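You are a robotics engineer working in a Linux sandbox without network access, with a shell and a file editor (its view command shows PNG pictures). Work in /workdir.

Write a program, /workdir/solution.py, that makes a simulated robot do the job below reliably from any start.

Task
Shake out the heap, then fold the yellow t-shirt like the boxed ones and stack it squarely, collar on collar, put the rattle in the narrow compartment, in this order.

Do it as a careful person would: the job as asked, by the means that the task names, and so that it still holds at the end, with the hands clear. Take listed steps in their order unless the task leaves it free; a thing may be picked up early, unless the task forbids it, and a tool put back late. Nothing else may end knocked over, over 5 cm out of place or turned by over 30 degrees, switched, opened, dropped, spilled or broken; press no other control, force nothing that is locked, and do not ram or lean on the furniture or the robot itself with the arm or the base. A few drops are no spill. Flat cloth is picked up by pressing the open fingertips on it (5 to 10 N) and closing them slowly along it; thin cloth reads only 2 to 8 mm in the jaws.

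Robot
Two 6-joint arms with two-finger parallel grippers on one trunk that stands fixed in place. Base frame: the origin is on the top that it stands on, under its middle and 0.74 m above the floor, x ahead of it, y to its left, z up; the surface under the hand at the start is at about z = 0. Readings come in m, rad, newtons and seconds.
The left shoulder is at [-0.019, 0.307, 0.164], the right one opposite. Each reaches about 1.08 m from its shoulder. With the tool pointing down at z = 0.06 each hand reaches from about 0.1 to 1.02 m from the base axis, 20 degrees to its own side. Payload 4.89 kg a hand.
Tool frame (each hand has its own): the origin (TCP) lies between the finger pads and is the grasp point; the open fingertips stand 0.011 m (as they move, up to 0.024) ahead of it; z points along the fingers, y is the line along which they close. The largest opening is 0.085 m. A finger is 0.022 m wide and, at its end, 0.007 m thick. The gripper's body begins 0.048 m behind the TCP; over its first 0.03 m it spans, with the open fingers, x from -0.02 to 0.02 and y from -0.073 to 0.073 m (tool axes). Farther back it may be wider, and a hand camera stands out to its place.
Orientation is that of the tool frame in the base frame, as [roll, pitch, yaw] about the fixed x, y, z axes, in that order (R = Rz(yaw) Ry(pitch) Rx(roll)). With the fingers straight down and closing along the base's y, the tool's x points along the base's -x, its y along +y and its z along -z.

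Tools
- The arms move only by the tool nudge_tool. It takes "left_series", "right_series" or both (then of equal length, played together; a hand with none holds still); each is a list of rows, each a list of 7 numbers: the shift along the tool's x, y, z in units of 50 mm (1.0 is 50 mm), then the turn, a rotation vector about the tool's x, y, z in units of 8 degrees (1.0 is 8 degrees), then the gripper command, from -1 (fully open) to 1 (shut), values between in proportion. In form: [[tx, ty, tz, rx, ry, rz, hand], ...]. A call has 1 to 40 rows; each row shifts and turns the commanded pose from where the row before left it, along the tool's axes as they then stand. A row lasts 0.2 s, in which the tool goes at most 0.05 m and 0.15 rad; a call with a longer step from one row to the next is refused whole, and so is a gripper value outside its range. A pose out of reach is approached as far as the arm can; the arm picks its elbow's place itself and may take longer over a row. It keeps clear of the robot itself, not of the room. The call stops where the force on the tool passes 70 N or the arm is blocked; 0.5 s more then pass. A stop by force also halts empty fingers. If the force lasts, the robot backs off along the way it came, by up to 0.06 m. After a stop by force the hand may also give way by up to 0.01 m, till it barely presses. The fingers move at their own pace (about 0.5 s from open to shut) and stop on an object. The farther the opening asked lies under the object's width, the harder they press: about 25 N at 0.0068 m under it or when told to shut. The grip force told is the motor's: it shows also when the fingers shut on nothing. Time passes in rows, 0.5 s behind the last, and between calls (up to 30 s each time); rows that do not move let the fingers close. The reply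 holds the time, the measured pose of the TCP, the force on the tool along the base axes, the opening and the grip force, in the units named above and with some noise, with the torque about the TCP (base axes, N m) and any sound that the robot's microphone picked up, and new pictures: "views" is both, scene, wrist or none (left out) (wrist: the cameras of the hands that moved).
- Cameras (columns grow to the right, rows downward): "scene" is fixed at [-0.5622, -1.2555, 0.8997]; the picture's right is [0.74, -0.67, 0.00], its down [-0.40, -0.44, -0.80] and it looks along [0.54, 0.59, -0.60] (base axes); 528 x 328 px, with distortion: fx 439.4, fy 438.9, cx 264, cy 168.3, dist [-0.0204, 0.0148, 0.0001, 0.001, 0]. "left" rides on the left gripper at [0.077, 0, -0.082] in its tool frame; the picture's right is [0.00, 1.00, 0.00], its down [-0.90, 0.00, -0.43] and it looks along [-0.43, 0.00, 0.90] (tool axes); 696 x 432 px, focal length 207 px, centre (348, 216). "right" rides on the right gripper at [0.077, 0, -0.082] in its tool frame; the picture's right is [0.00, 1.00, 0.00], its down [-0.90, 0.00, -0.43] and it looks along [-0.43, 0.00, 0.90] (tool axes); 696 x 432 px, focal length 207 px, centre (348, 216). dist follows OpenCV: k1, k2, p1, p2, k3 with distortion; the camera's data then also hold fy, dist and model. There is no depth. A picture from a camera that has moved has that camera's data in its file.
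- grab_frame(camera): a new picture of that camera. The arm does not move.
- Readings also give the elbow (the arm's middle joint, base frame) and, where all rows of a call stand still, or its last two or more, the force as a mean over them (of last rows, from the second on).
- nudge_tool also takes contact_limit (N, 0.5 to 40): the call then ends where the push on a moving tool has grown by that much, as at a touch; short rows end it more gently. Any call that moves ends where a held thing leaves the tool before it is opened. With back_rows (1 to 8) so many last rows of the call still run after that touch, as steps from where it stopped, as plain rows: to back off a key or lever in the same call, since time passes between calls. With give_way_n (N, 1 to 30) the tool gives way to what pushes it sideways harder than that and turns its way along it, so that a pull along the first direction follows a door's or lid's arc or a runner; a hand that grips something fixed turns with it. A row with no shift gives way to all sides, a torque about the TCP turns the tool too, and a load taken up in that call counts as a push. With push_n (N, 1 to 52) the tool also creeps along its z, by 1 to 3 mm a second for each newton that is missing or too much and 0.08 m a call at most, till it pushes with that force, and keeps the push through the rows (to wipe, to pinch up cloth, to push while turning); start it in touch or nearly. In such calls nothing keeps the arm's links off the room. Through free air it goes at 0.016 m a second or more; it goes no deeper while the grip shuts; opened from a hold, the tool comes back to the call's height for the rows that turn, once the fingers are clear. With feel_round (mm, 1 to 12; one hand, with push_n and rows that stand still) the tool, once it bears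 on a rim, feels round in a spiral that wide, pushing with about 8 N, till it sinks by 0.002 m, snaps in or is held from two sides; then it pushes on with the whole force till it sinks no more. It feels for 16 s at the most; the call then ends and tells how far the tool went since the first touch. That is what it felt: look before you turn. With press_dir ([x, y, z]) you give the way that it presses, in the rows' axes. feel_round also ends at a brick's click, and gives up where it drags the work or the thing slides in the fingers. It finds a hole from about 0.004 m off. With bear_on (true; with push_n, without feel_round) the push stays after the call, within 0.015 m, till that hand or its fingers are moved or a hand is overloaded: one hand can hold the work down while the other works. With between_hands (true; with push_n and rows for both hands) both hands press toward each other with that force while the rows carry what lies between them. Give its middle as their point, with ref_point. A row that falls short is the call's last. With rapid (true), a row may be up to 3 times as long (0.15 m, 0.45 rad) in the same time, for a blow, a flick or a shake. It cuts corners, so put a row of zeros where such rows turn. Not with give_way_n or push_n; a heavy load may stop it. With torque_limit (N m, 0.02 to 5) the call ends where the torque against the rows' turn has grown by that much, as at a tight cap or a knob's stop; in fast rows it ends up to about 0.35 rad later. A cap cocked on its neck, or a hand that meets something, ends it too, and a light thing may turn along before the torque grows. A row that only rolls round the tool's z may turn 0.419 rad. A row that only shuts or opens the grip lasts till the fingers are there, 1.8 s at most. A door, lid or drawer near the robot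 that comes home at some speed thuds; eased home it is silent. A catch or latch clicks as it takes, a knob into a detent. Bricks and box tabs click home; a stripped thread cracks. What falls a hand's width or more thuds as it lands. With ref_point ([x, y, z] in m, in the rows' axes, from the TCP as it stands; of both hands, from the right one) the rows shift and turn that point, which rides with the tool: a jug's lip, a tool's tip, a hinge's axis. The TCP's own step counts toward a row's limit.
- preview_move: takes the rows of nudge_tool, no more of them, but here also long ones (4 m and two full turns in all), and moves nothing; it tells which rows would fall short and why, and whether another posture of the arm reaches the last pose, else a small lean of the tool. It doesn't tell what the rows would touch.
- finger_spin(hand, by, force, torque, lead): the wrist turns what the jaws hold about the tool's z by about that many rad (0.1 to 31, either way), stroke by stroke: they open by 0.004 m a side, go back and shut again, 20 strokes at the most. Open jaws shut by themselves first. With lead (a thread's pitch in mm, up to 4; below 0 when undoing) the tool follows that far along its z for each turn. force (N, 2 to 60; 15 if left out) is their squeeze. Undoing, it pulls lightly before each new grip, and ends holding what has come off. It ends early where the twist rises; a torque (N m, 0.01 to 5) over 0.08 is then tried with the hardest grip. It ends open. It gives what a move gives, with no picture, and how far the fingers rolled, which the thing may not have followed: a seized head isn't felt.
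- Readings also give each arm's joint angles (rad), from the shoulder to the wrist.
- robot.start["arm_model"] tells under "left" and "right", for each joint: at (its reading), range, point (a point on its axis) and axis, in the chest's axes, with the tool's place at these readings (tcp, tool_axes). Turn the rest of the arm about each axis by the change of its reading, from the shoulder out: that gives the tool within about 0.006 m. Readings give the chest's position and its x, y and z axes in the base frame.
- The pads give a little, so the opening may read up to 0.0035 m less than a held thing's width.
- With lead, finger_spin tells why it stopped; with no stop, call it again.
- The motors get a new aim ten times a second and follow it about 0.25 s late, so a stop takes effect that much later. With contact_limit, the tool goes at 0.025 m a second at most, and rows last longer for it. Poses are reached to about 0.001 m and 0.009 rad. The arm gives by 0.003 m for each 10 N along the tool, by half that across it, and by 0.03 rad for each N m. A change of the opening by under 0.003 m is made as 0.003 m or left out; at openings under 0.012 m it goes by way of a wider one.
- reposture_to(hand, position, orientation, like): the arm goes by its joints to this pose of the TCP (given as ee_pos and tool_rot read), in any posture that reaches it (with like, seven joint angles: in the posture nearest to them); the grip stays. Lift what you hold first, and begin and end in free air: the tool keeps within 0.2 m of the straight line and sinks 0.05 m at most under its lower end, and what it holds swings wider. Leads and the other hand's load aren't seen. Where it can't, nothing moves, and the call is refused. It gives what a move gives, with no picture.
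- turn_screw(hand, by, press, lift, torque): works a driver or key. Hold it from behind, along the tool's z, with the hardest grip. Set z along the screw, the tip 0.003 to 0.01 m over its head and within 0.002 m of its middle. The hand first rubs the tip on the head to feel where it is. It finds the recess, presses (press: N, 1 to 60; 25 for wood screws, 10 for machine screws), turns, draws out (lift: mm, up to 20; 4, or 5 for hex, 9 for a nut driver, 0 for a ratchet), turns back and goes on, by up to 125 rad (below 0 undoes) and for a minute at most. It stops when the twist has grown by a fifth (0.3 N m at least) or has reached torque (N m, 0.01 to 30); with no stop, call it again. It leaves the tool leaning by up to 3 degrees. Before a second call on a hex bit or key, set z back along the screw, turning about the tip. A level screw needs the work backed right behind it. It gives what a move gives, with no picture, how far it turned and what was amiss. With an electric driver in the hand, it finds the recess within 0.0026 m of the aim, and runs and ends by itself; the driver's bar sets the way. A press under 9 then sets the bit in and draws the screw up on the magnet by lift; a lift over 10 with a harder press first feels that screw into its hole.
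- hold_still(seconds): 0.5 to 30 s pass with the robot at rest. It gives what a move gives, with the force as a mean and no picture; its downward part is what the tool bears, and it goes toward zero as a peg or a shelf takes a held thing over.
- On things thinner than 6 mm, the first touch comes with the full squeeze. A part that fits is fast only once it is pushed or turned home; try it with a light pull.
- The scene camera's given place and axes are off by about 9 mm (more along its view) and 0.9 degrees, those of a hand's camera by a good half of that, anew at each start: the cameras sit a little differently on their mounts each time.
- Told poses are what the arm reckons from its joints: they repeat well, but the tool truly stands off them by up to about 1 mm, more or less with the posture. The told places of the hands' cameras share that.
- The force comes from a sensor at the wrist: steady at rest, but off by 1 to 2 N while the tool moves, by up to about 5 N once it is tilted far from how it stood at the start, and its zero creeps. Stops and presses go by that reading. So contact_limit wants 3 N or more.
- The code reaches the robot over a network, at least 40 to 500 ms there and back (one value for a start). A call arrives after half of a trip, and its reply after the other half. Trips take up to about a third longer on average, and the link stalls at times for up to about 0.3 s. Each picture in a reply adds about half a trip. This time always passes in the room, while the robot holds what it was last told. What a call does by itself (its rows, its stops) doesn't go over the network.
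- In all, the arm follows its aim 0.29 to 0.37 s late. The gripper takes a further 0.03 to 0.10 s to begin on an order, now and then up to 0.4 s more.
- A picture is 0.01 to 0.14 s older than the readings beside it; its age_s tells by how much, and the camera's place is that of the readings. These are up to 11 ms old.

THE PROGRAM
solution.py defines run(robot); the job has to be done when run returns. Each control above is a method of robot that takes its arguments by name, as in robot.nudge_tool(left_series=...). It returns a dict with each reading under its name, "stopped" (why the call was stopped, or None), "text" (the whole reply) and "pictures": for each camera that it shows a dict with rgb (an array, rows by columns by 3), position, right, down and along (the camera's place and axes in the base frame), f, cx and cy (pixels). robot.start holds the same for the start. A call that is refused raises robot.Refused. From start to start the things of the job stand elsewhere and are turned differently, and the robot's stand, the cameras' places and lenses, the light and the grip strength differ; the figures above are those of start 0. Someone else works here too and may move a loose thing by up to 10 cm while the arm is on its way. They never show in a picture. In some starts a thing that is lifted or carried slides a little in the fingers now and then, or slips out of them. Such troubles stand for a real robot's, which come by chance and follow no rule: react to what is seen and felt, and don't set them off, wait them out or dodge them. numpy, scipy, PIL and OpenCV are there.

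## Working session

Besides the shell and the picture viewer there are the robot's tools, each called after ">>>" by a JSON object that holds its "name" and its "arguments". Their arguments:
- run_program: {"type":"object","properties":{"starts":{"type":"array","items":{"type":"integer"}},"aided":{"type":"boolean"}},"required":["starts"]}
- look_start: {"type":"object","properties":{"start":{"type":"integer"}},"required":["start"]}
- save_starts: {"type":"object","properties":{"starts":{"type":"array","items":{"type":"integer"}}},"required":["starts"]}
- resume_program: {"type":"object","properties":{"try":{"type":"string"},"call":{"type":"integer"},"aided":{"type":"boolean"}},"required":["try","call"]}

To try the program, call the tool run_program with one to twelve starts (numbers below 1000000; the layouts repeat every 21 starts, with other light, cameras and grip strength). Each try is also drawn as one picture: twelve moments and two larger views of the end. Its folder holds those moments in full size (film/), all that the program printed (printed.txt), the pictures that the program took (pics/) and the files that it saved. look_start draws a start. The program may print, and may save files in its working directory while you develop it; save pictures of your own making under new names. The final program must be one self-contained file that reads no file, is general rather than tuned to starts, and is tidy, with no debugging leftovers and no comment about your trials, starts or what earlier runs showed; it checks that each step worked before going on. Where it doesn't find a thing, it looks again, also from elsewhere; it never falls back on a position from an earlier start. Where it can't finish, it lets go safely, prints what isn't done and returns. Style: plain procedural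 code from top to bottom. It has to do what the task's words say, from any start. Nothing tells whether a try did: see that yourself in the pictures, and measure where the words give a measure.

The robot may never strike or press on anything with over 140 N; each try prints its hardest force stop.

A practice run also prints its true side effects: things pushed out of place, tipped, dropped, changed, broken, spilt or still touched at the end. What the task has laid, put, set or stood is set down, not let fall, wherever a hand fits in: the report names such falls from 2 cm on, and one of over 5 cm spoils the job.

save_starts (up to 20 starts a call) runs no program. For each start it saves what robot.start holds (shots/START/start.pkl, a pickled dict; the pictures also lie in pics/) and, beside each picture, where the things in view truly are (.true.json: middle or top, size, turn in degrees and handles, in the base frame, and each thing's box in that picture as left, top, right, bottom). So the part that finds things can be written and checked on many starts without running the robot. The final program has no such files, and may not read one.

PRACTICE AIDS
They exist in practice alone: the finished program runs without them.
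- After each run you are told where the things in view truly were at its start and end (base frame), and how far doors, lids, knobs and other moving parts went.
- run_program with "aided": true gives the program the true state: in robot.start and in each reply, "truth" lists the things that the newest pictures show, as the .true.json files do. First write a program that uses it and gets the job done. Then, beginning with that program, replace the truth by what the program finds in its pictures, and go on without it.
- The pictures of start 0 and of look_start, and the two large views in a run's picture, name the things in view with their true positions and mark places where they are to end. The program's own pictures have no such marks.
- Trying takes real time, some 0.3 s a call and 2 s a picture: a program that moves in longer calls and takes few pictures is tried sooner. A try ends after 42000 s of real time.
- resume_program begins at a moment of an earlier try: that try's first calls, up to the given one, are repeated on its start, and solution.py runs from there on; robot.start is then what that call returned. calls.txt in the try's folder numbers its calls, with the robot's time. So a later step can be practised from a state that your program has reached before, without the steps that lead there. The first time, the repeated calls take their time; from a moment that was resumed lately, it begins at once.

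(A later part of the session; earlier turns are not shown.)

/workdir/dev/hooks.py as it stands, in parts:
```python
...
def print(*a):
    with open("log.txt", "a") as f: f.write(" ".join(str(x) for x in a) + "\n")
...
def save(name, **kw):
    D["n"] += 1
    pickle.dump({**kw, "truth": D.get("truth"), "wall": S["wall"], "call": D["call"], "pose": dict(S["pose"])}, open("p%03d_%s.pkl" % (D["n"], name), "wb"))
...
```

```bash
cd /workdir; for s in 315 316 321 322 326 327 329 330 331 332 333 334; do echo "=== $s"; grep -E "STAGE.*<|NEAT|FACE|Starting|Trying|Giving|READ|VARIANT" runs/023_start$s/log.txt | cut -c1-190; done | head -330
```

```text
=== 315
VARIANT None ((0.006, 0), (0.018, 0.004), (0.03, 0.016))
READ p003 size 0.030 score 0.48 front False col 0.8/0.9 sho 0.3/0.4 sle 0.1/0.0 cuf 0.0/0.0 sid 0.0/0.0 hem 0.0/0.0 flat False hem False
STAGE t=32 < shake_by_one_end 
READ p004 size 0.050 score 0.79 front False col 0.6/0.7 sho 1.0/0.8 sle 0.6/0.0 cuf 0.6/0.0 sid 0.0/0.0 hem 0.0/0.0 flat False hem False
STAGE t=56 < shake_by_far_ends 
READ p005 size 0.053 score 0.72 front False col 0.2/0.2 sho 0.9/1.0 sle 1.0/0.5 cuf 0.3/0.1 sid 0.0/0.0 hem 0.0/0.0 flat False hem False
STAGE t=79 < shake_by_one_end 
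READ p006 size 0.050 score 0.58 front False col 0.5/0.9 sho 0.8/0.1 sle 1.0/0.0 cuf 0.1/0.0 sid 0.0/0.0 hem 0.0/0.0 flat False hem False
STAGE t=105 < shake_by_far_ends 
READ p007 size 0.097 score 1.36 front False col 1.0/0.9 sho 0.7/0.8 sle 0.9/0.9 cuf 0.4/0.7 sid 0.0/0.8 hem 0.0/0.0 flat False hem False
STAGE t=124 < shake_by_shoulders 
READ p008 size 0.131 score 1.18 front False col 0.0/0.0 sho 0.6/0.0 sle 0.6/0.7 cuf 0.5/0.8 sid 1.0/0.9 hem 0.9/0.9 flat False hem True
STAGE t=133 < shake_by_hem Trouble a move ended early: stopped in row 2 (right hand): the force on the tool passed its limit at 85 N (the readings are from after the stop); the commanded pos
Trying again: a move ended early: stopped in row 2 (right hand): the force on the tool passed its limit at 85 N (the readings are from after the stop); the commanded pose is now the measured
STAGE t=136 < set_down 
READ p009 size 0.133 score 1.13 front False col 0.0/0.0 sho 0.7/0.0 sle 0.7/0.7 cuf 0.5/0.7 sid 0.9/0.8 hem 0.8/0.9 flat False hem True
STAGE t=146 < shake_by_hem Trouble a move ended early: stopped in row 3 (right hand): the force on the tool passed its limit at 82 N (the readings are from after the stop); the commanded pos
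Trying again: a move ended early: stopped in row 3 (right hand): the force on the tool passed its limit at 82 N (the readings are from after the stop); the commanded pose is now the measured
STAGE t=148 < set_down 
READ p010 size 0.133 score 1.09 front False col 0.0/0.0 sho 0.8/0.0 sle 0.7/0.7 cuf 0.5/0.7 sid 0.7/0.8 hem 0.5/0.9 flat False hem True
STAGE t=170 < shake_by_hem 
READ p011 size 0.133 score 1.14 front False col 0.8/0.9 sho 1.0/1.0 sle 0.4/0.4 cuf 0.2/0.0 sid 0.7/0.6 hem 0.2/0.1 flat True hem True
STAGE t=173 < shake_out origin=[ 0.658 -0.031] axis=[-1.   -0.01]
STAGE t=189 < fold_side origin=[ 0.657 -0.031] axis=[-1.    -0.016]
STAGE t=204 < fold_side origin=[ 0.654 -0.033] axis=[-1.    -0.007]
NEAT p013 True origin=[ 0.652 -0.034] axis=[-1.    -0.009] length=0.424 width=0.171 want 0.418 0.179 out 0.004 0.009
STAGE t=220 < fold_hem origin=[ 0.649 -0.033] axis=[-1.    -0.017] length=0.21 width=0.168
NEAT p014 True origin=[ 0.649 -0.033] axis=[-1.    -0.017] length=0.21 width=0.168 want 0.217 0.185 out 0.006 0.001
STAGE t=238 < turn_over origin=[ 0.254 -0.053] axis=[0.995 0.101] length=0.214 width=0.174
NEAT p015 True origin=[ 0.254 -0.053] axis=[0.995 0.101] length=0.214 width=0.174 want 0.225 0.185 out 0.003 0.003
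FACE True 0.0026 [0.142 0.004]
NEAT p017 True origin=[ 0.254 -0.052] axis=[0.995 0.104] length=0.214 width=0.173 want 0.225 0.185 out 0.003 0.002
STAGE t=273 < tow 
NEAT p018 True origin=[ 0.325 -0.785] axis=[-1.    -0.002] length=0.224 width=0.173 want 0.225 0.185 out 0.006 0.001
FACE True 0.0024 [0.149 0.001]
STAGE t=277 < see_stack True
STAGE t=329 < put_rattle_away 
STAGE t=331 < set_down 
=== 316
VARIANT True None
READ p004 size 0.030 score 0.47 front False col 0.8/0.9 sho 0.3/0.5 sle 0.1/0.0 cuf 0.0/0.0 sid 0.0/0.0 hem 0.0/0.0 flat False hem False
STAGE t=32 < shake_by_one_end 
READ p005 size 0.056 score 0.72 front False col 0.7/0.8 sho 1.0/0.7 sle 0.4/0.3 cuf 0.1/0.0 sid 0.0/0.0 hem 0.0/0.0 flat False hem False
STAGE t=36 < shake_by_far_ends Blocked no clear way to take hold of the cloth
STAGE t=65 < shake_by_one_end 
READ p006 size 0.049 score 0.74 front False col 0.5/1.0 sho 1.0/0.7 sle 1.0/0.0 cuf 0.1/0.0 sid 0.1/0.0 hem 0.0/0.0 flat False hem False
STAGE t=69 < shake_by_far_ends Blocked no clear way to take hold of the cloth
STAGE t=95 < shake_by_one_end 
READ p007 size 0.057 score 0.77 front False col 0.9/0.8 sho 1.0/0.5 sle 0.7/0.0 cuf 0.0/0.2 sid 0.0/0.0 hem 0.0/0.0 flat False hem False
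STAGE t=99 < shake_by_far_ends Blocked no clear way to take hold of the cloth
STAGE t=124 < shake_by_one_end 
READ p008 size 0.057 score 0.75 front False col 0.4/0.2 sho 1.0/0.6 sle 0.6/0.6 cuf 0.0/0.7 sid 0.0/0.0 hem 0.0/0.0 flat False hem False
STAGE t=128 < shake_by_far_ends Blocked no clear way to take hold of the cloth
STAGE t=154 < shake_by_one_end 
READ p009 size 0.048 score 0.68 front False col 0.2/0.5 sho 0.9/1.0 sle 0.4/0.7 cuf 0.0/0.1 sid 0.0/0.0 hem 0.0/0.0 flat False hem False
STAGE t=158 < shake_by_far_ends Blocked no clear way to take hold of the cloth
STAGE t=184 < shake_by_one_end 
READ p010 size 0.050 score 0.70 front False col 0.4/0.9 sho 0.8/0.6 sle 0.1/0.3 cuf 0.0/0.7 sid 0.0/0.0 hem 0.0/0.0 flat False hem False
STAGE t=188 < shake_by_far_ends Blocked no clear way to take hold of the cloth
STAGE t=212 < shake_by_one_end 
READ p011 size 0.049 score 0.83 front False col 1.0/0.6 sho 1.0/0.9 sle 0.3/0.8 cuf 0.0/0.0 sid 0.0/0.0 hem 0.0/0.0 flat False hem False
STAGE t=216 < shake_by_far_ends Blocked no clear way to take hold of the cloth
STAGE t=245 < shake_by_one_end 
READ p012 size 0.046 score 0.60 front False col 0.4/0.8 sho 0.8/0.0 sle 0.0/0.6 cuf 0.0/0.6 sid 0.0/0.0 hem 0.0/0.0 flat False hem False
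STAGE t=249 < shake_by_far_ends Blocked no clear way to take hold of the cloth
STAGE t=274 < shake_by_one_end 
READ p013 size 0.048 score 0.77 front False col 0.8/0.7 sho 0.8/1.0 sle 0.0/1.0 cuf 0.0/0.1 sid 0.0/0.0 hem 0.0/0.0 flat False hem False
STAGE t=278 < shake_by_far_ends Blocked no clear way to take hold of the cloth
STAGE t=303 < shake_by_one_end 
READ p014 size 0.045 score 0.68 front False col 0.6/0.9 sho 0.9/0.4 sle 0.5/0.3 cuf 0.0/0.1 sid 0.0/0.0 hem 0.0/0.0 flat False hem False
STAGE t=307 < shake_by_far_ends Blocked no clear way to take hold of the cloth
STAGE t=333 < shake_by_one_end 
READ p015 size 0.062 score 0.79 front False col 0.3/1.0 sho 0.5/0.9 sle 0.8/0.2 cuf 0.2/0.3 sid 0.0/0.0 hem 0.0/0.0 flat False hem False
STAGE t=337 < shake_by_far_ends Blocked no clear way to take hold of the cloth
STAGE t=363 < shake_by_one_end 
READ p016 size 0.063 score 0.67 front False col 0.6/0.2 sho 1.0/0.0 sle 0.9/0.2 cuf 0.4/0.2 sid 0.0/0.0 hem 0.0/0.0 flat False hem False
STAGE t=367 < shake_by_far_ends Blocked no clear way to take hold of the cloth
STAGE t=394 < shake_by_one_end 
READ p017 size 0.049 score 0.56 front False col 0.6/1.0 sho 1.0/0.1 sle 0.2/0.0 cuf 0.7/0.0 sid 0.0/0.0 hem 0.0/0.0 flat False hem False
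STAGE t=398 < shake_by_far_ends Blocked no clear way to take hold of the cloth
STAGE t=424 < shake_by_one_end 
READ p018 size 0.048 score 0.60 front False col 0.0/0.7 sho 0.9/0.1 sle 0.9/0.1 cuf 0.5/0.0 sid 0.0/0.0 hem 0.0/0.0 flat False hem False
STAGE t=428 < shake_out Trouble the shirt would not lie flat
Starting over: the shirt would not lie flat
STAGE t=430 < set_down 
Giving up: the shirt would not come out neat
STAGE t=432 < set_down 
=== 321
VARIANT None None
READ p003 size 0.030 score 0.46 front False col 0.8/0.9 sho 0.3/0.3 sle 0.1/0.0 cuf 0.0/0.0 sid 0.0/0.0 hem 0.0/0.0 flat False hem False
STAGE t=28 < shake_by_one_end 
READ p004 size 0.049 score 0.57 front False col 1.0/0.5 sho 0.0/1.0 sle 0.0/0.7 cuf 0.0/0.3 sid 0.0/0.0 hem 0.0/0.0 flat False hem False
STAGE t=52 < shake_by_far_ends 
READ p005 size 0.056 score 0.64 front False col 0.8/0.0 sho 1.0/0.0 sle 1.0/0.0 cuf 1.0/0.0 sid 0.1/0.0 hem 0.0/0.0 flat False hem False
STAGE t=73 < shake_by_one_end 
READ p006 size 0.052 score 0.55 front False col 0.8/0.6 sho 0.2/0.5 sle 0.0/0.4 cuf 0.8/0.0 sid 0.0/0.0 hem 0.0/0.0 flat False hem False
STAGE t=87 < shake_by_far_ends Trouble a hand lost the cloth
Trying again: a hand lost the cloth
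STAGE t=98 < set_down 
READ p007 size 0.044 score 0.74 front True col 0.5/1.0 sho 0.9/0.3 sle 1.0/0.0 cuf 0.2/0.0 sid 0.0/0.0 hem 0.0/0.0 flat False hem False
STAGE t=122 < shake_by_far_ends 
READ p008 size 0.069 score 1.03 front False col 0.8/0.8 sho 0.5/1.0 sle 1.0/0.6 cuf 0.8/0.0 sid 0.0/0.0 hem 0.0/0.0 flat False hem False
STAGE t=145 < shake_by_one_end 
READ p009 size 0.034 score 0.62 front False col 0.0/0.5 sho 0.0/1.0 sle 0.0/0.9 cuf 0.0/0.6 sid 0.0/0.2 hem 0.0/0.0 flat False hem False
STAGE t=169 < shake_by_one_end 
READ p010 size 0.045 score 0.65 front False col 0.8/0.7 sho 0.9/0.1 sle 0.9/0.0 cuf 0.0/0.0 sid 0.0/0.0 hem 0.0/0.0 flat False hem False
STAGE t=192 < shake_by_far_ends 
READ p011 size 0.072 score 1.15 front True col 1.0/0.9 sho 1.0/1.0 sle 0.5/1.0 cuf 0.0/0.7 sid 0.0/0.2 hem 0.0/0.0 flat False hem False
STAGE t=218 < shake_by_shoulders 
READ p012 size 0.127 score 1.10 front False col 0.5/0.0 sho 0.9/0.5 sle 0.3/0.9 cuf 0.0/0.8 sid 0.6/0.8 hem 0.6/0.5 flat False hem True
STAGE t=237 < shake_by_hem 
READ p013 size 0.129 score 1.31 front False col 0.8/0.9 sho 1.0/1.0 sle 0.5/0.2 cuf 0.3/0.0 sid 0.8/0.9 hem 0.9/0.5 flat True hem True
STAGE t=257 < shake_by_shoulders 
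READ p014 size 0.135 score 1.47 front False col 1.0/1.0 sho 1.0/1.0 sle 0.5/0.3 cuf 0.4/0.0 sid 0.9/1.0 hem 1.0/0.8 flat True hem True
STAGE t=259 < shake_out origin=[ 0.193 -0.036] axis=[ 0.999 -0.044]
STAGE t=276 < fold_side origin=[ 0.194 -0.037] axis=[ 0.999 -0.038]
STAGE t=293 < fold_side origin=[0.197 0.014] axis=[ 0.986 -0.164]
NEAT p016 True origin=[0.196 0.022] axis=[ 0.98 -0.2 ] length=0.438 width=0.176 want 0.418 0.179 out 0.008 0.005
STAGE t=311 < fold_hem origin=[0.196 0.016] axis=[ 0.984 -0.18 ] length=0.223 width=0.192
NEAT p017 True origin=[0.196 0.016] axis=[ 0.984 -0.18 ] length=0.223 width=0.192 want 0.217 0.185 out 0.002 0.001
STAGE t=329 < turn_over origin=[ 0.588 -0.063] axis=[-0.978  0.207] length=0.225 width=0.191
NEAT p018 True origin=[ 0.588 -0.063] axis=[-0.978  0.207] length=0.225 width=0.191 want 0.225 0.185 out 0.007 0.002
FACE True 0.0024 [ 0.13  -0.008]
NEAT p020 True origin=[ 0.588 -0.063] axis=[-0.978  0.208] length=0.225 width=0.191 want 0.225 0.185 out 0.006 0.002
STAGE t=364 < tow 
NEAT p021 True origin=[ 0.324 -0.782] axis=[-0.988 -0.153] length=0.233 width=0.187 want 0.225 0.185 out 0.010 0.003
FACE True 0.0021 [ 0.148 -0.004]
STAGE t=368 < see_stack True
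STAGE t=428 < put_rattle_away 
STAGE t=429 < set_down 
=== 322
VARIANT True ((0.006, 0), (0.018, 0.004), (0.03, 0.016))
READ p003 size 0.030 score 0.48 front False col 0.8/1.0 sho 0.3/0.4 sle 0.1/0.0 cuf 0.0/0.0 sid 0.0/0.0 hem 0.0/0.0 flat False hem False
STAGE t=27 < shake_by_one_end 
READ p004 size 0.046 score 0.65 front True col 0.8/0.6 sho 0.2/1.0 sle 0.0/0.6 cuf 0.0/0.4 sid 0.0/0.0 hem 0.0/0.0 flat False hem False
STAGE t=31 < shake_by_far_ends Blocked no clear way to take hold of the cloth
STAGE t=64 < shake_by_one_end 
READ p005 size 0.052 score 0.57 front True col 0.4/0.8 sho 0.7/0.0 sle 0.8/0.0 cuf 0.6/0.0 sid 0.0/0.0 hem 0.0/0.0 flat False hem False
STAGE t=68 < shake_by_far_ends Blocked no clear way to take hold of the cloth
STAGE t=93 < shake_by_one_end 
READ p006 size 0.050 score 0.75 front True col 0.6/0.5 sho 0.9/0.9 sle 0.4/0.0 cuf 0.0/0.8 sid 0.0/0.0 hem 0.0/0.0 flat False hem False
STAGE t=97 < shake_by_far_ends Blocked no clear way to take hold of the cloth
STAGE t=125 < shake_by_one_end 
READ p007 size 0.060 score 0.67 front False col 0.8/0.7 sho 0.3/1.0 sle 0.3/0.4 cuf 0.0/0.3 sid 0.0/0.0 hem 0.0/0.0 flat False hem False
STAGE t=129 < shake_by_far_ends Blocked no clear way to take hold of the cloth
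STAGE t=154 < shake_by_one_end 
READ p008 size 0.056 score 0.73 front False col 0.7/0.8 sho 0.9/0.1 sle 0.8/0.0 cuf 0.7/0.0 sid 0.0/0.0 hem 0.0/0.0 flat False hem False
STAGE t=158 < shake_by_far_ends Blocked no clear way to take hold of the cloth
STAGE t=184 < shake_by_one_end 
READ p009 size 0.056 score 0.77 front False col 0.6/0.7 sho 1.0/0.4 sle 0.5/0.5 cuf 0.0/0.5 sid 0.0/0.0 hem 0.0/0.0 flat False hem False
STAGE t=188 < shake_by_far_ends Blocked no clear way to take hold of the cloth
STAGE t=214 < shake_by_one_end 
READ p010 size 0.051 score 0.68 front False col 0.6/0.8 sho 1.0/1.0 sle 0.5/0.0 cuf 0.0/0.0 sid 0.2/0.0 hem 0.0/0.0 flat False hem False
STAGE t=218 < shake_by_far_ends Blocked no clear way to take hold of the cloth
STAGE t=245 < shake_by_one_end 
READ p011 size 0.047 score 0.50 front False col 0.8/0.8 sho 0.3/0.0 sle 0.7/0.0 cuf 0.2/0.0 sid 0.0/0.0 hem 0.0/0.0 flat False hem False
STAGE t=249 < shake_by_far_ends Blocked no clear way to take hold of the cloth
STAGE t=274 < shake_by_one_end 
READ p012 size 0.055 score 0.73 front False col 0.7/0.6 sho 0.2/0.9 sle 0.0/0.8 cuf 0.0/0.8 sid 0.0/0.0 hem 0.0/0.0 flat False hem False
STAGE t=278 < shake_by_far_ends Blocked no clear way to take hold of the cloth
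STAGE t=308 < shake_by_one_end 
READ p013 size 0.060 score 0.69 front False col 0.8/0.6 sho 0.1/0.9 sle 0.1/0.6 cuf 0.0/0.6 sid 0.0/0.0 hem 0.0/0.0 flat False hem False
STAGE t=312 < shake_by_far_ends Blocked no clear way to take hold of the cloth
STAGE t=337 < shake_by_one_end 
READ p014 size 0.060 score 0.56 front True col 0.3/0.8 sho 0.5/0.1 sle 1.0/0.1 cuf 0.0/0.0 sid 0.0/0.2 hem 0.0/0.0 flat False hem False
STAGE t=341 < shake_by_far_ends Blocked no clear way to take hold of the cloth
STAGE t=369 < shake_by_one_end 
READ p015 size 0.058 score 0.89 front False col 0.8/0.6 sho 1.0/1.0 sle 0.6/0.5 cuf 0.0/0.3 sid 0.0/0.0 hem 0.0/0.0 flat False hem False
STAGE t=373 < shake_by_far_ends Blocked no clear way to take hold of the cloth
STAGE t=398 < shake_by_one_end 
READ p016 size 0.051 score 0.62 front False col 0.6/0.8 sho 1.0/0.2 sle 0.4/0.0 cuf 0.7/0.0 sid 0.1/0.0 hem 0.0/0.0 flat False hem False
STAGE t=402 < shake_out Trouble the shirt would not lie flat
Starting over: the shirt would not lie flat
STAGE t=404 < set_down 
Giving up: the shirt would not come out neat
STAGE t=407 < set_down 
=== 326
VARIANT True ((0.006, 0), (0.018, 0.004), (0.03, 0.016))
READ p003 size 0.030 score 0.47 front False col 0.8/0.9 sho 0.3/0.4 sle 0.1/0.0 cuf 0.0/0.0 sid 0.0/0.0 hem 0.0/0.0 flat False hem False
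STAGE t=31 < shake_by_one_end 
READ p004 size 0.065 score 0.72 front False col 0.3/0.9 sho 0.7/0.8 sle 0.9/0.2 cuf 0.1/0.0 sid 0.0/0.0 hem 0.0/0.0 flat False hem False
STAGE t=54 < shake_by_far_ends 
READ p005 size 0.067 score 0.55 front False col 0.2/0.1 sho 1.0/0.2 sle 1.0/0.0 cuf 0.4/0.2 sid 0.0/0.0 hem 0.0/0.0 flat False hem True
STAGE t=74 < shake_by_hem 
READ p006 size 0.135 score 1.13 front True col 0.1/0.2 sho 0.8/1.0 sle 0.3/0.9 cuf 0.1/0.9 sid 0.8/0.5 hem 0.7/0.5 flat False hem True
STAGE t=93 < shake_by_shoulders 
READ p007 size 0.130 score 0.78 front False col 0.0/0.0 sho 0.0/0.0 sle 0.5/0.3 cuf 0.7/0.3 sid 0.3/0.9 hem 1.0/1.0 flat False hem True
STAGE t=117 < shake_by_hem 
READ p008 size 0.135 score 1.16 front False col 0.5/0.5 sho 1.0/1.0 sle 0.4/0.3 cuf 0.4/0.3 sid 0.6/0.5 hem 1.0/0.6 flat True hem True
STAGE t=120 < shake_out origin=[ 0.662 -0.054] axis=[-1.     0.027]
STAGE t=135 < fold_side origin=[ 0.661 -0.054] axis=[-1.     0.024]
STAGE t=151 < fold_side origin=[ 0.659 -0.054] axis=[-1.     0.026]
NEAT p010 True origin=[ 0.655 -0.053] axis=[-1.     0.019] length=0.431 width=0.175 want 0.418 0.182 out 0.003 0.003
STAGE t=166 < fold_hem origin=[ 0.648 -0.053] axis=[-1.     0.015] length=0.211 width=0.168
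NEAT p011 True origin=[ 0.648 -0.053] axis=[-1.     0.015] length=0.211 width=0.168 want 0.219 0.188 out 0.004 0.001
STAGE t=184 < turn_over origin=[ 0.256 -0.051] axis=[ 1.    -0.001] length=0.209 width=0.172
NEAT p012 True origin=[ 0.256 -0.051] axis=[ 1.    -0.001] length=0.209 width=0.172 want 0.227 0.188 out 0.003 0.003
FACE True 0.0023 [ 0.131 -0.003]
NEAT p014 True origin=[ 0.255 -0.051] axis=[1. 0.] length=0.211 width=0.172 want 0.227 0.188 out 0.003 0.003
STAGE t=219 < tow 
STAGE t=223 < see_stack False
Starting over: the shirt does not lie neatly on the pile
READ p015 size 0.037 score 0.50 front True col 0.0/0.3 sho 0.0/1.0 sle 0.0/0.9 cuf 0.0/0.5 sid 0.0/0.0 hem 0.0/0.0 flat False hem False
STAGE t=242 < shake_by_one_end 
READ p016 size 0.049 score 0.56 front False col 0.8/0.5 sho 0.0/1.0 sle 0.0/0.6 cuf 0.0/0.2 sid 0.0/0.0 hem 0.0/0.0 flat False hem False
STAGE t=267 < shake_by_far_ends 
READ p017 size 0.059 score 0.67 front False col 0.9/0.5 sho 0.6/0.9 sle 0.0/0.5 cuf 0.0/0.2 sid 0.0/0.0 hem 0.0/0.0 flat False hem False
STAGE t=290 < shake_by_one_end 
READ p018 size 0.037 score 0.60 front False col 0.7/0.2 sho 1.0/0.0 sle 1.0/0.0 cuf 0.3/0.0 sid 0.0/0.0 hem 0.0/0.0 flat False hem False
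STAGE t=314 < shake_by_one_end 
READ p019 size 0.049 score 0.75 front True col 0.7/0.8 sho 1.0/0.7 sle 0.9/0.0 cuf 0.0/0.0 sid 0.0/0.0 hem 0.0/0.0 flat False hem False
STAGE t=338 < shake_by_far_ends 
READ p020 size 0.073 score 0.63 front False col 1.0/0.5 sho 0.1/1.0 sle 0.0/0.4 cuf 0.0/0.0 sid 0.5/0.0 hem 0.0/0.0 flat False hem True
STAGE t=357 < shake_by_hem 
READ p021 size 0.117 score 0.88 front True col 0.0/0.2 sho 0.9/0.4 sle 0.9/0.1 cuf 0.8/0.0 sid 0.8/0.5 hem 0.0/0.0 flat False hem True
STAGE t=359 < shake_by_shoulders Blocked the edge is not in the open
STAGE t=380 < shake_by_hem 
READ p022 size 0.112 score 0.73 front False col 0.3/0.2 sho 0.5/0.9 sle 0.0/0.4 cuf 0.0/0.8 sid 0.1/0.9 hem 0.0/0.0 flat False hem True
STAGE t=382 < shake_by_shoulders Blocked the edge is not in the open
STAGE t=401 < shake_by_one_end 
READ p023 size 0.046 score 0.56 front False col 0.8/0.4 sho 0.0/0.5 sle 0.0/0.8 cuf 0.0/0.6 sid 0.0/0.0 hem 0.0/0.0 flat False hem False
STAGE t=405 < shake_out Trouble the shirt would not lie flat
Starting over: the shirt would not lie flat
STAGE t=407 < set_down 
Giving up: the shirt would not come out neat
STAGE t=410 < set_down 
=== 327
VARIANT None ((0.006, 0), (0.018, 0.004), (0.03, 0.016))
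READ p003 size 0.030 score 0.47 front False col 0.8/0.9 sho 0.3/0.4 sle 0.1/0.0 cuf 0.0/0.0 sid 0.0/0.0 hem 0.0/0.0 flat False hem False
STAGE t=30 < shake_by_one_end 
READ p004 size 0.052 score 0.64 front False col 0.5/0.8 sho 0.9/0.0 sle 0.9/0.0 cuf 0.5/0.0 sid 0.0/0.0 hem 0.0/0.0 flat False hem False
STAGE t=54 < shake_by_far_ends 
READ p005 size 0.100 score 0.65 front True col 0.2/0.1 sho 1.0/0.3 sle 0.9/0.0 cuf 0.6/0.3 sid 0.4/0.0 hem 0.0/0.0 flat False hem True
STAGE t=76 < shake_by_hem 
READ p006 size 0.137 score 1.51 front False col 1.0/0.9 sho 1.0/1.0 sle 0.6/0.7 cuf 0.0/0.4 sid 1.0/0.7 hem 0.9/0.5 flat True hem True
STAGE t=79 < shake_out origin=[ 0.649 -0.024] axis=[-0.999 -0.041]
STAGE t=94 < fold_side origin=[ 0.649 -0.023] axis=[-0.999 -0.049]
STAGE t=110 < fold_side origin=[ 0.649 -0.024] axis=[-0.999 -0.042]
NEAT p008 True origin=[ 0.649 -0.021] axis=[-0.999 -0.046] length=0.438 width=0.181 want 0.418 0.180 out 0.004 0.004
STAGE t=127 < fold_hem origin=[ 0.652 -0.019] axis=[-0.997 -0.071] length=0.218 width=0.185
NEAT p009 True origin=[ 0.652 -0.019] axis=[-0.997 -0.071] length=0.218 width=0.185 want 0.218 0.186 out 0.004 0.002
STAGE t=144 < turn_over origin=[ 0.265 -0.038] axis=[1.    0.019] length=0.221 width=0.196
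NEAT p010 True origin=[ 0.265 -0.038] axis=[1.    0.019] length=0.221 width=0.196 want 0.226 0.186 out 0.005 0.004
FACE True 0.0023 [ 0.138 -0.003]
NEAT p012 True origin=[ 0.265 -0.038] axis=[1.    0.024] length=0.221 width=0.196 want 0.227 0.186 out 0.005 0.003
STAGE t=183 < tow 
NEAT p013 False origin=[ 0.317 -0.785] axis=[-0.991  0.137] length=0.231 width=0.188 want 0.227 0.186 out 0.007 0.003
STAGE t=187 < see_stack False
Starting over: the shirt does not lie neatly on the pile
READ p013 size 0.040 score 0.56 front True col 1.0/1.0 sho 0.5/0.6 sle 0.0/0.0 cuf 0.0/0.0 sid 0.0/0.0 hem 0.0/0.0 flat False hem False
STAGE t=209 < shake_by_one_end 
READ p014 size 0.041 score 0.56 front False col 0.8/0.7 sho 0.0/0.8 sle 0.3/0.0 cuf 0.6/0.0 sid 0.0/0.0 hem 0.0/0.0 flat False hem False
STAGE t=232 < shake_by_one_end 
READ p015 size 0.049 score 0.66 front False col 0.9/0.4 sho 0.2/0.7 sle 0.3/0.5 cuf 0.6/0.0 sid 0.0/0.0 hem 0.0/0.0 flat False hem False
STAGE t=256 < shake_by_far_ends 
READ p016 size 0.088 score 1.27 front True col 1.0/1.0 sho 1.0/1.0 sle 0.2/1.0 cuf 0.0/0.9 sid 0.0/0.8 hem 0.0/0.0 flat False hem False
STAGE t=278 < shake_by_shoulders 
READ p017 size 0.129 score 1.07 front False col 0.6/0.0 sho 1.0/0.1 sle 0.3/0.7 cuf 0.0/0.3 sid 0.8/0.9 hem 0.9/0.9 flat False hem True
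STAGE t=299 < shake_by_hem 
READ p018 size 0.135 score 1.44 front False col 0.5/0.8 sho 1.0/1.0 sle 0.6/0.3 cuf 0.7/0.0 sid 0.9/1.0 hem 1.0/1.0 flat True hem True
STAGE t=301 < shake_out origin=[ 0.212 -0.024] axis=[ 1.   -0.03]
STAGE t=317 < fold_side origin=[ 0.213 -0.022] axis=[ 0.999 -0.034]
STAGE t=335 < fold_side origin=[ 0.215 -0.015] axis=[ 0.999 -0.05 ]
NEAT p020 True origin=[ 0.216 -0.015] axis=[ 0.998 -0.059] length=0.438 width=0.175 want 0.418 0.180 out 0.004 0.006
STAGE t=351 < fold_hem origin=[ 0.221 -0.02 ] axis=[ 1.    -0.026] length=0.225 width=0.177
NEAT p021 True origin=[ 0.221 -0.02 ] axis=[ 1.    -0.026] length=0.225 width=0.177 want 0.219 0.186 out 0.005 0.001
STAGE t=369 < turn_over origin=[ 0.635 -0.03 ] axis=[-1.     0.011] length=0.229 width=0.184
NEAT p022 True origin=[ 0.635 -0.03 ] axis=[-1.     0.011] length=0.229 width=0.184 want 0.227 0.186 out 0.008 0.002
FACE True 0.0026 [0.131 0.001]
NEAT p024 True origin=[ 0.635 -0.029] axis=[-1.    0.01] length=0.229 width=0.184 want 0.227 0.186 out 0.008 0.002
STAGE t=406 < tow 
NEAT p025 True origin=[ 0.32  -0.771] axis=[-0.998  0.068] length=0.243 width=0.182 want 0.227 0.186 out 0.010 0.002
FACE True 0.0024 [0.146 0.007]
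STAGE t=410 < see_stack True
STAGE t=463 < put_rattle_away 
STAGE t=464 < set_down 
=== 329
VARIANT None None
READ p003 size 0.030 score 0.46 front False col 0.8/0.9 sho 0.2/0.5 sle 0.1/0.0 cuf 0.0/0.0 sid 0.0/0.0 hem 0.0/0.0 flat False hem False
STAGE t=30 < shake_by_one_end 
READ p004 size 0.065 score 0.77 front True col 0.5/0.9 sho 0.9/0.8 sle 1.0/0.1 cuf 0.2/0.0 sid 0.0/0.1 hem 0.0/0.0 flat False hem False
STAGE t=54 < shake_by_far_ends 
READ p005 size 0.089 score 1.21 front False col 1.0/1.0 sho 1.0/0.5 sle 1.0/0.0 cuf 1.0/0.2 sid 0.8/0.0 hem 0.0/0.0 flat False hem False
STAGE t=73 < shake_by_shoulders 
READ p006 size 0.129 score 1.11 front False col 0.2/0.0 sho 1.0/0.3 sle 1.0/0.5 cuf 0.9/0.0 sid 1.0/0.9 hem 0.4/0.0 flat False hem True
STAGE t=94 < shake_by_hem 
READ p007 size 0.130 score 1.38 front False col 0.8/0.8 sho 1.0/1.0 sle 0.4/0.3 cuf 0.3/0.2 sid 1.0/1.0 hem 0.4/0.9 flat True hem True
STAGE t=114 < shake_by_shoulders 
READ p008 size 0.136 score 1.75 front False col 1.0/1.0 sho 1.0/1.0 sle 0.5/0.8 cuf 0.6/0.6 sid 1.0/0.9 hem 0.8/0.9 flat True hem True
STAGE t=118 < shake_out origin=[ 0.64  -0.039] axis=[-0.999  0.033]
STAGE t=135 < fold_side origin=[ 0.639 -0.039] axis=[-1.     0.029]
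STAGE t=150 < fold_side origin=[ 0.638 -0.039] axis=[-0.999  0.033]
NEAT p010 True origin=[ 0.636 -0.041] axis=[-0.999  0.045] length=0.43 width=0.17 want 0.418 0.180 out 0.006 0.002
STAGE t=165 < fold_hem origin=[ 0.631 -0.04 ] axis=[-1.     0.023] length=0.215 width=0.176
NEAT p011 True origin=[ 0.631 -0.04 ] axis=[-1.     0.023] length=0.215 width=0.176 want 0.218 0.186 out 0.006 0.002
STAGE t=182 < turn_over origin=[ 0.252 -0.009] axis=[ 0.991 -0.135] length=0.226 width=0.183
NEAT p012 True origin=[ 0.252 -0.009] axis=[ 0.991 -0.135] length=0.226 width=0.183 want 0.226 0.186 out 0.014 0.002
FACE True 0.0023 [ 0.134 -0.008]
NEAT p014 True origin=[ 0.252 -0.01 ] axis=[ 0.991 -0.135] length=0.225 width=0.182 want 0.225 0.185 out 0.013 0.002
STAGE t=219 < tow 
STAGE t=223 < see_stack False
Starting over: the shirt does not lie neatly on the pile
READ p015 size 0.039 score 0.54 front True col 1.0/1.0 sho 0.4/0.5 sle 0.0/0.0 cuf 0.0/0.0 sid 0.0/0.0 hem 0.0/0.0 flat False hem False
STAGE t=244 < shake_by_one_end 
READ p016 size 0.041 score 0.52 front False col 0.0/0.3 sho 0.0/1.0 sle 0.0/0.7 cuf 0.0/0.7 sid 0.0/0.0 hem 0.0/0.0 flat False hem False
STAGE t=268 < shake_by_one_end 
READ p017 size 0.057 score 0.62 front False col 0.8/0.7 sho 1.0/0.0 sle 0.9/0.1 cuf 0.2/0.0 sid 0.0/0.0 hem 0.0/0.0 flat False hem False
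STAGE t=292 < shake_by_far_ends 
READ p018 size 0.088 score 1.24 front False col 0.6/0.9 sho 1.0/1.0 sle 1.0/0.7 cuf 0.1/0.9 sid 0.0/0.5 hem 0.0/0.0 flat False hem False
STAGE t=310 < shake_by_shoulders 
READ p019 size 0.133 score 1.62 front False col 0.9/1.0 sho 1.0/1.0 sle 0.9/1.0 cuf 0.5/1.0 sid 0.3/0.8 hem 0.0/0.6 flat True hem True
STAGE t=313 < shake_out origin=[ 0.644 -0.037] axis=[-0.998 -0.07 ]
STAGE t=331 < fold_side origin=[ 0.642 -0.037] axis=[-0.998 -0.062]
STAGE t=348 < fold_side origin=[ 0.643 -0.039] axis=[-0.996 -0.092]
NEAT p021 False origin=[ 0.645 -0.039] axis=[-0.997 -0.081] length=0.429 width=0.176 want 0.418 0.179 out 0.006 0.011
STAGE t=348 < fold_hem Trouble the sides are not folded neatly
Starting over: the sides are not folded neatly
STAGE t=350 < set_down 
READ p022 size 0.069 score 0.58 front False col 1.0/1.0 sho 0.4/0.6 sle 0.0/0.0 cuf 0.0/0.0 sid 0.0/0.0 hem 0.0/0.3 flat False hem False
STAGE t=372 < shake_by_one_end 
READ p023 size 0.058 score 0.72 front False col 0.8/0.4 sho 1.0/0.8 sle 0.1/0.7 cuf 0.4/0.0 sid 0.0/0.0 hem 0.0/0.0 flat False hem False
STAGE t=396 < shake_by_far_ends 
READ p024 size 0.091 score 1.36 front True col 0.9/1.0 sho 1.0/1.0 sle 0.5/0.9 cuf 0.0/0.9 sid 0.0/0.9 hem 0.0/0.1 flat False hem False
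STAGE t=419 < shake_by_shoulders 
READ p025 size 0.133 score 1.32 front False col 0.6/0.7 sho 1.0/0.8 sle 0.4/0.6 cuf 0.3/0.0 sid 0.9/0.7 hem 1.0/0.8 flat True hem True
STAGE t=422 < shake_out origin=[ 0.235 -0.031] axis=[ 0.998 -0.064]
STAGE t=441 < fold_side origin=[ 0.235 -0.031] axis=[ 0.998 -0.062]
STAGE t=458 < fold_side origin=[0.241 0.016] axis=[ 0.988 -0.157]
NEAT p027 True origin=[0.244 0.017] axis=[ 0.986 -0.164] length=0.431 width=0.169 want 0.418 0.179 out 0.003 0.007
```

```bash
cd /workdir; python /tmp/t24.py 2>&1 | cut -c1-330; python - <<'E'
from PIL import Image
ims=[Image.open(f) for f in ('runs/023_start333/film/09_230s.png','runs/023_start327/film/06_172s.png','runs/023_start327/film/10_396s.png')]
print([i.size for i in ims])
W=sum(i.size[0] for i in ims); o=Image.new('RGB',(W,ims[0].size[1])); x=0
for i in ims: o.paste(i,(x,0)); x+=i.size[0]
o.save('v/b.png')
E
```

```text
020_start212 22 turn -2.3 L 0.234 W 0.188 mid [ 0.002 -0.002] u -0.002..0.010 v -0.006..0.010 neck [0.007 0.002] top 0.08 pile err (array([-0.001, -0.001]), 0.2)
020_start230 17 turn -0.4 L 0.226 W 0.188 mid [ 0.001 -0.   ] u 0.002..0.003 v -0.009..0.007 neck [0.014 0.016] top 0.082 pile err (array([-0.   ,  0.001]), 1.2)
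023_start315 18 turn -1.3 L 0.224 W 0.173 mid [0.002 0.005] u 0.003..0.004 v 0.007..0.005 neck [0.01  0.012] top 0.08 pile err (array([-0.001, -0.002]), 1.4)
023_start321 21 turn 0.1 L 0.233 W 0.187 mid [0.    0.006] u -0.004..0.007 v -0.005..0.009 neck [0.007 0.01 ] top 0.079 pile err (array([ 0.   , -0.002]), 0.7)
023_start333 17 turn -1.9 L 0.235 W 0.183 mid [0.008 0.009] u 0.003..0.016 v 0.003..0.012 neck [0.014 0.022] top 0.083 pile err (array([-0.003, -0.002]), 1.3)
023_start327 25 turn 1.8 L 0.243 W 0.182 mid [ 0.003 -0.005] u -0.004..0.013 v -0.014..-0.005 neck [0.006 0.004] top 0.082 pile err (array([ 0.001, -0.   ]), 1.3)
023_start326 15 turn 8.3 L 0.225 W 0.175 mid [ 0.008 -0.013] u 0.003..0.018 v -0.020..-0.013 neck [ 0.016 -0.031] top 0.079 pile err (array([-0.004,  0.001]), -1.0)
023_start327 13 turn -2.0 L 0.231 W 0.188 mid [-0.002  0.   ] u -0.004..0.004 v -0.003..0.011 neck [0.001 0.009] top 0.086 pile err (array([-0., -0.]), 1.1)
023_start329 15 turn 5.7 L 0.236 W 0.180 mid [ 0.   -0.01] u -0.009..0.014 v -0.020..-0.007 neck [ 0.008 -0.023] top 0.079 pile err (array([ 0.   , -0.001]), 0.3)
023_start329 32 turn 4.0 L 0.245 W 0.180 mid [ 0.006 -0.   ] u -0.001..0.020 v -0.001..0.002 neck [ 0.01  -0.001] top 0.083 pile err (array([ 0.002, -0.001]), 0.2)
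023_start330 19 turn 0.4 L 0.249 W 0.186 mid [ 0.011 -0.011] u 0.000..0.025 v -0.016..0.002 neck [ 0.013 -0.024] top 0.087 pile err (array([ 0.002, -0.   ]), -0.6)
023_start334 26 turn 4.8 L 0.243 W 0.188 mid [-0.001 -0.015] u -0.014..0.012 v -0.025..-0.004 neck [-0.005 -0.016] top 0.089 pile err (array([-0.001,  0.002]), 0.4)
[(640, 400), (640, 400), (640, 400)]
```

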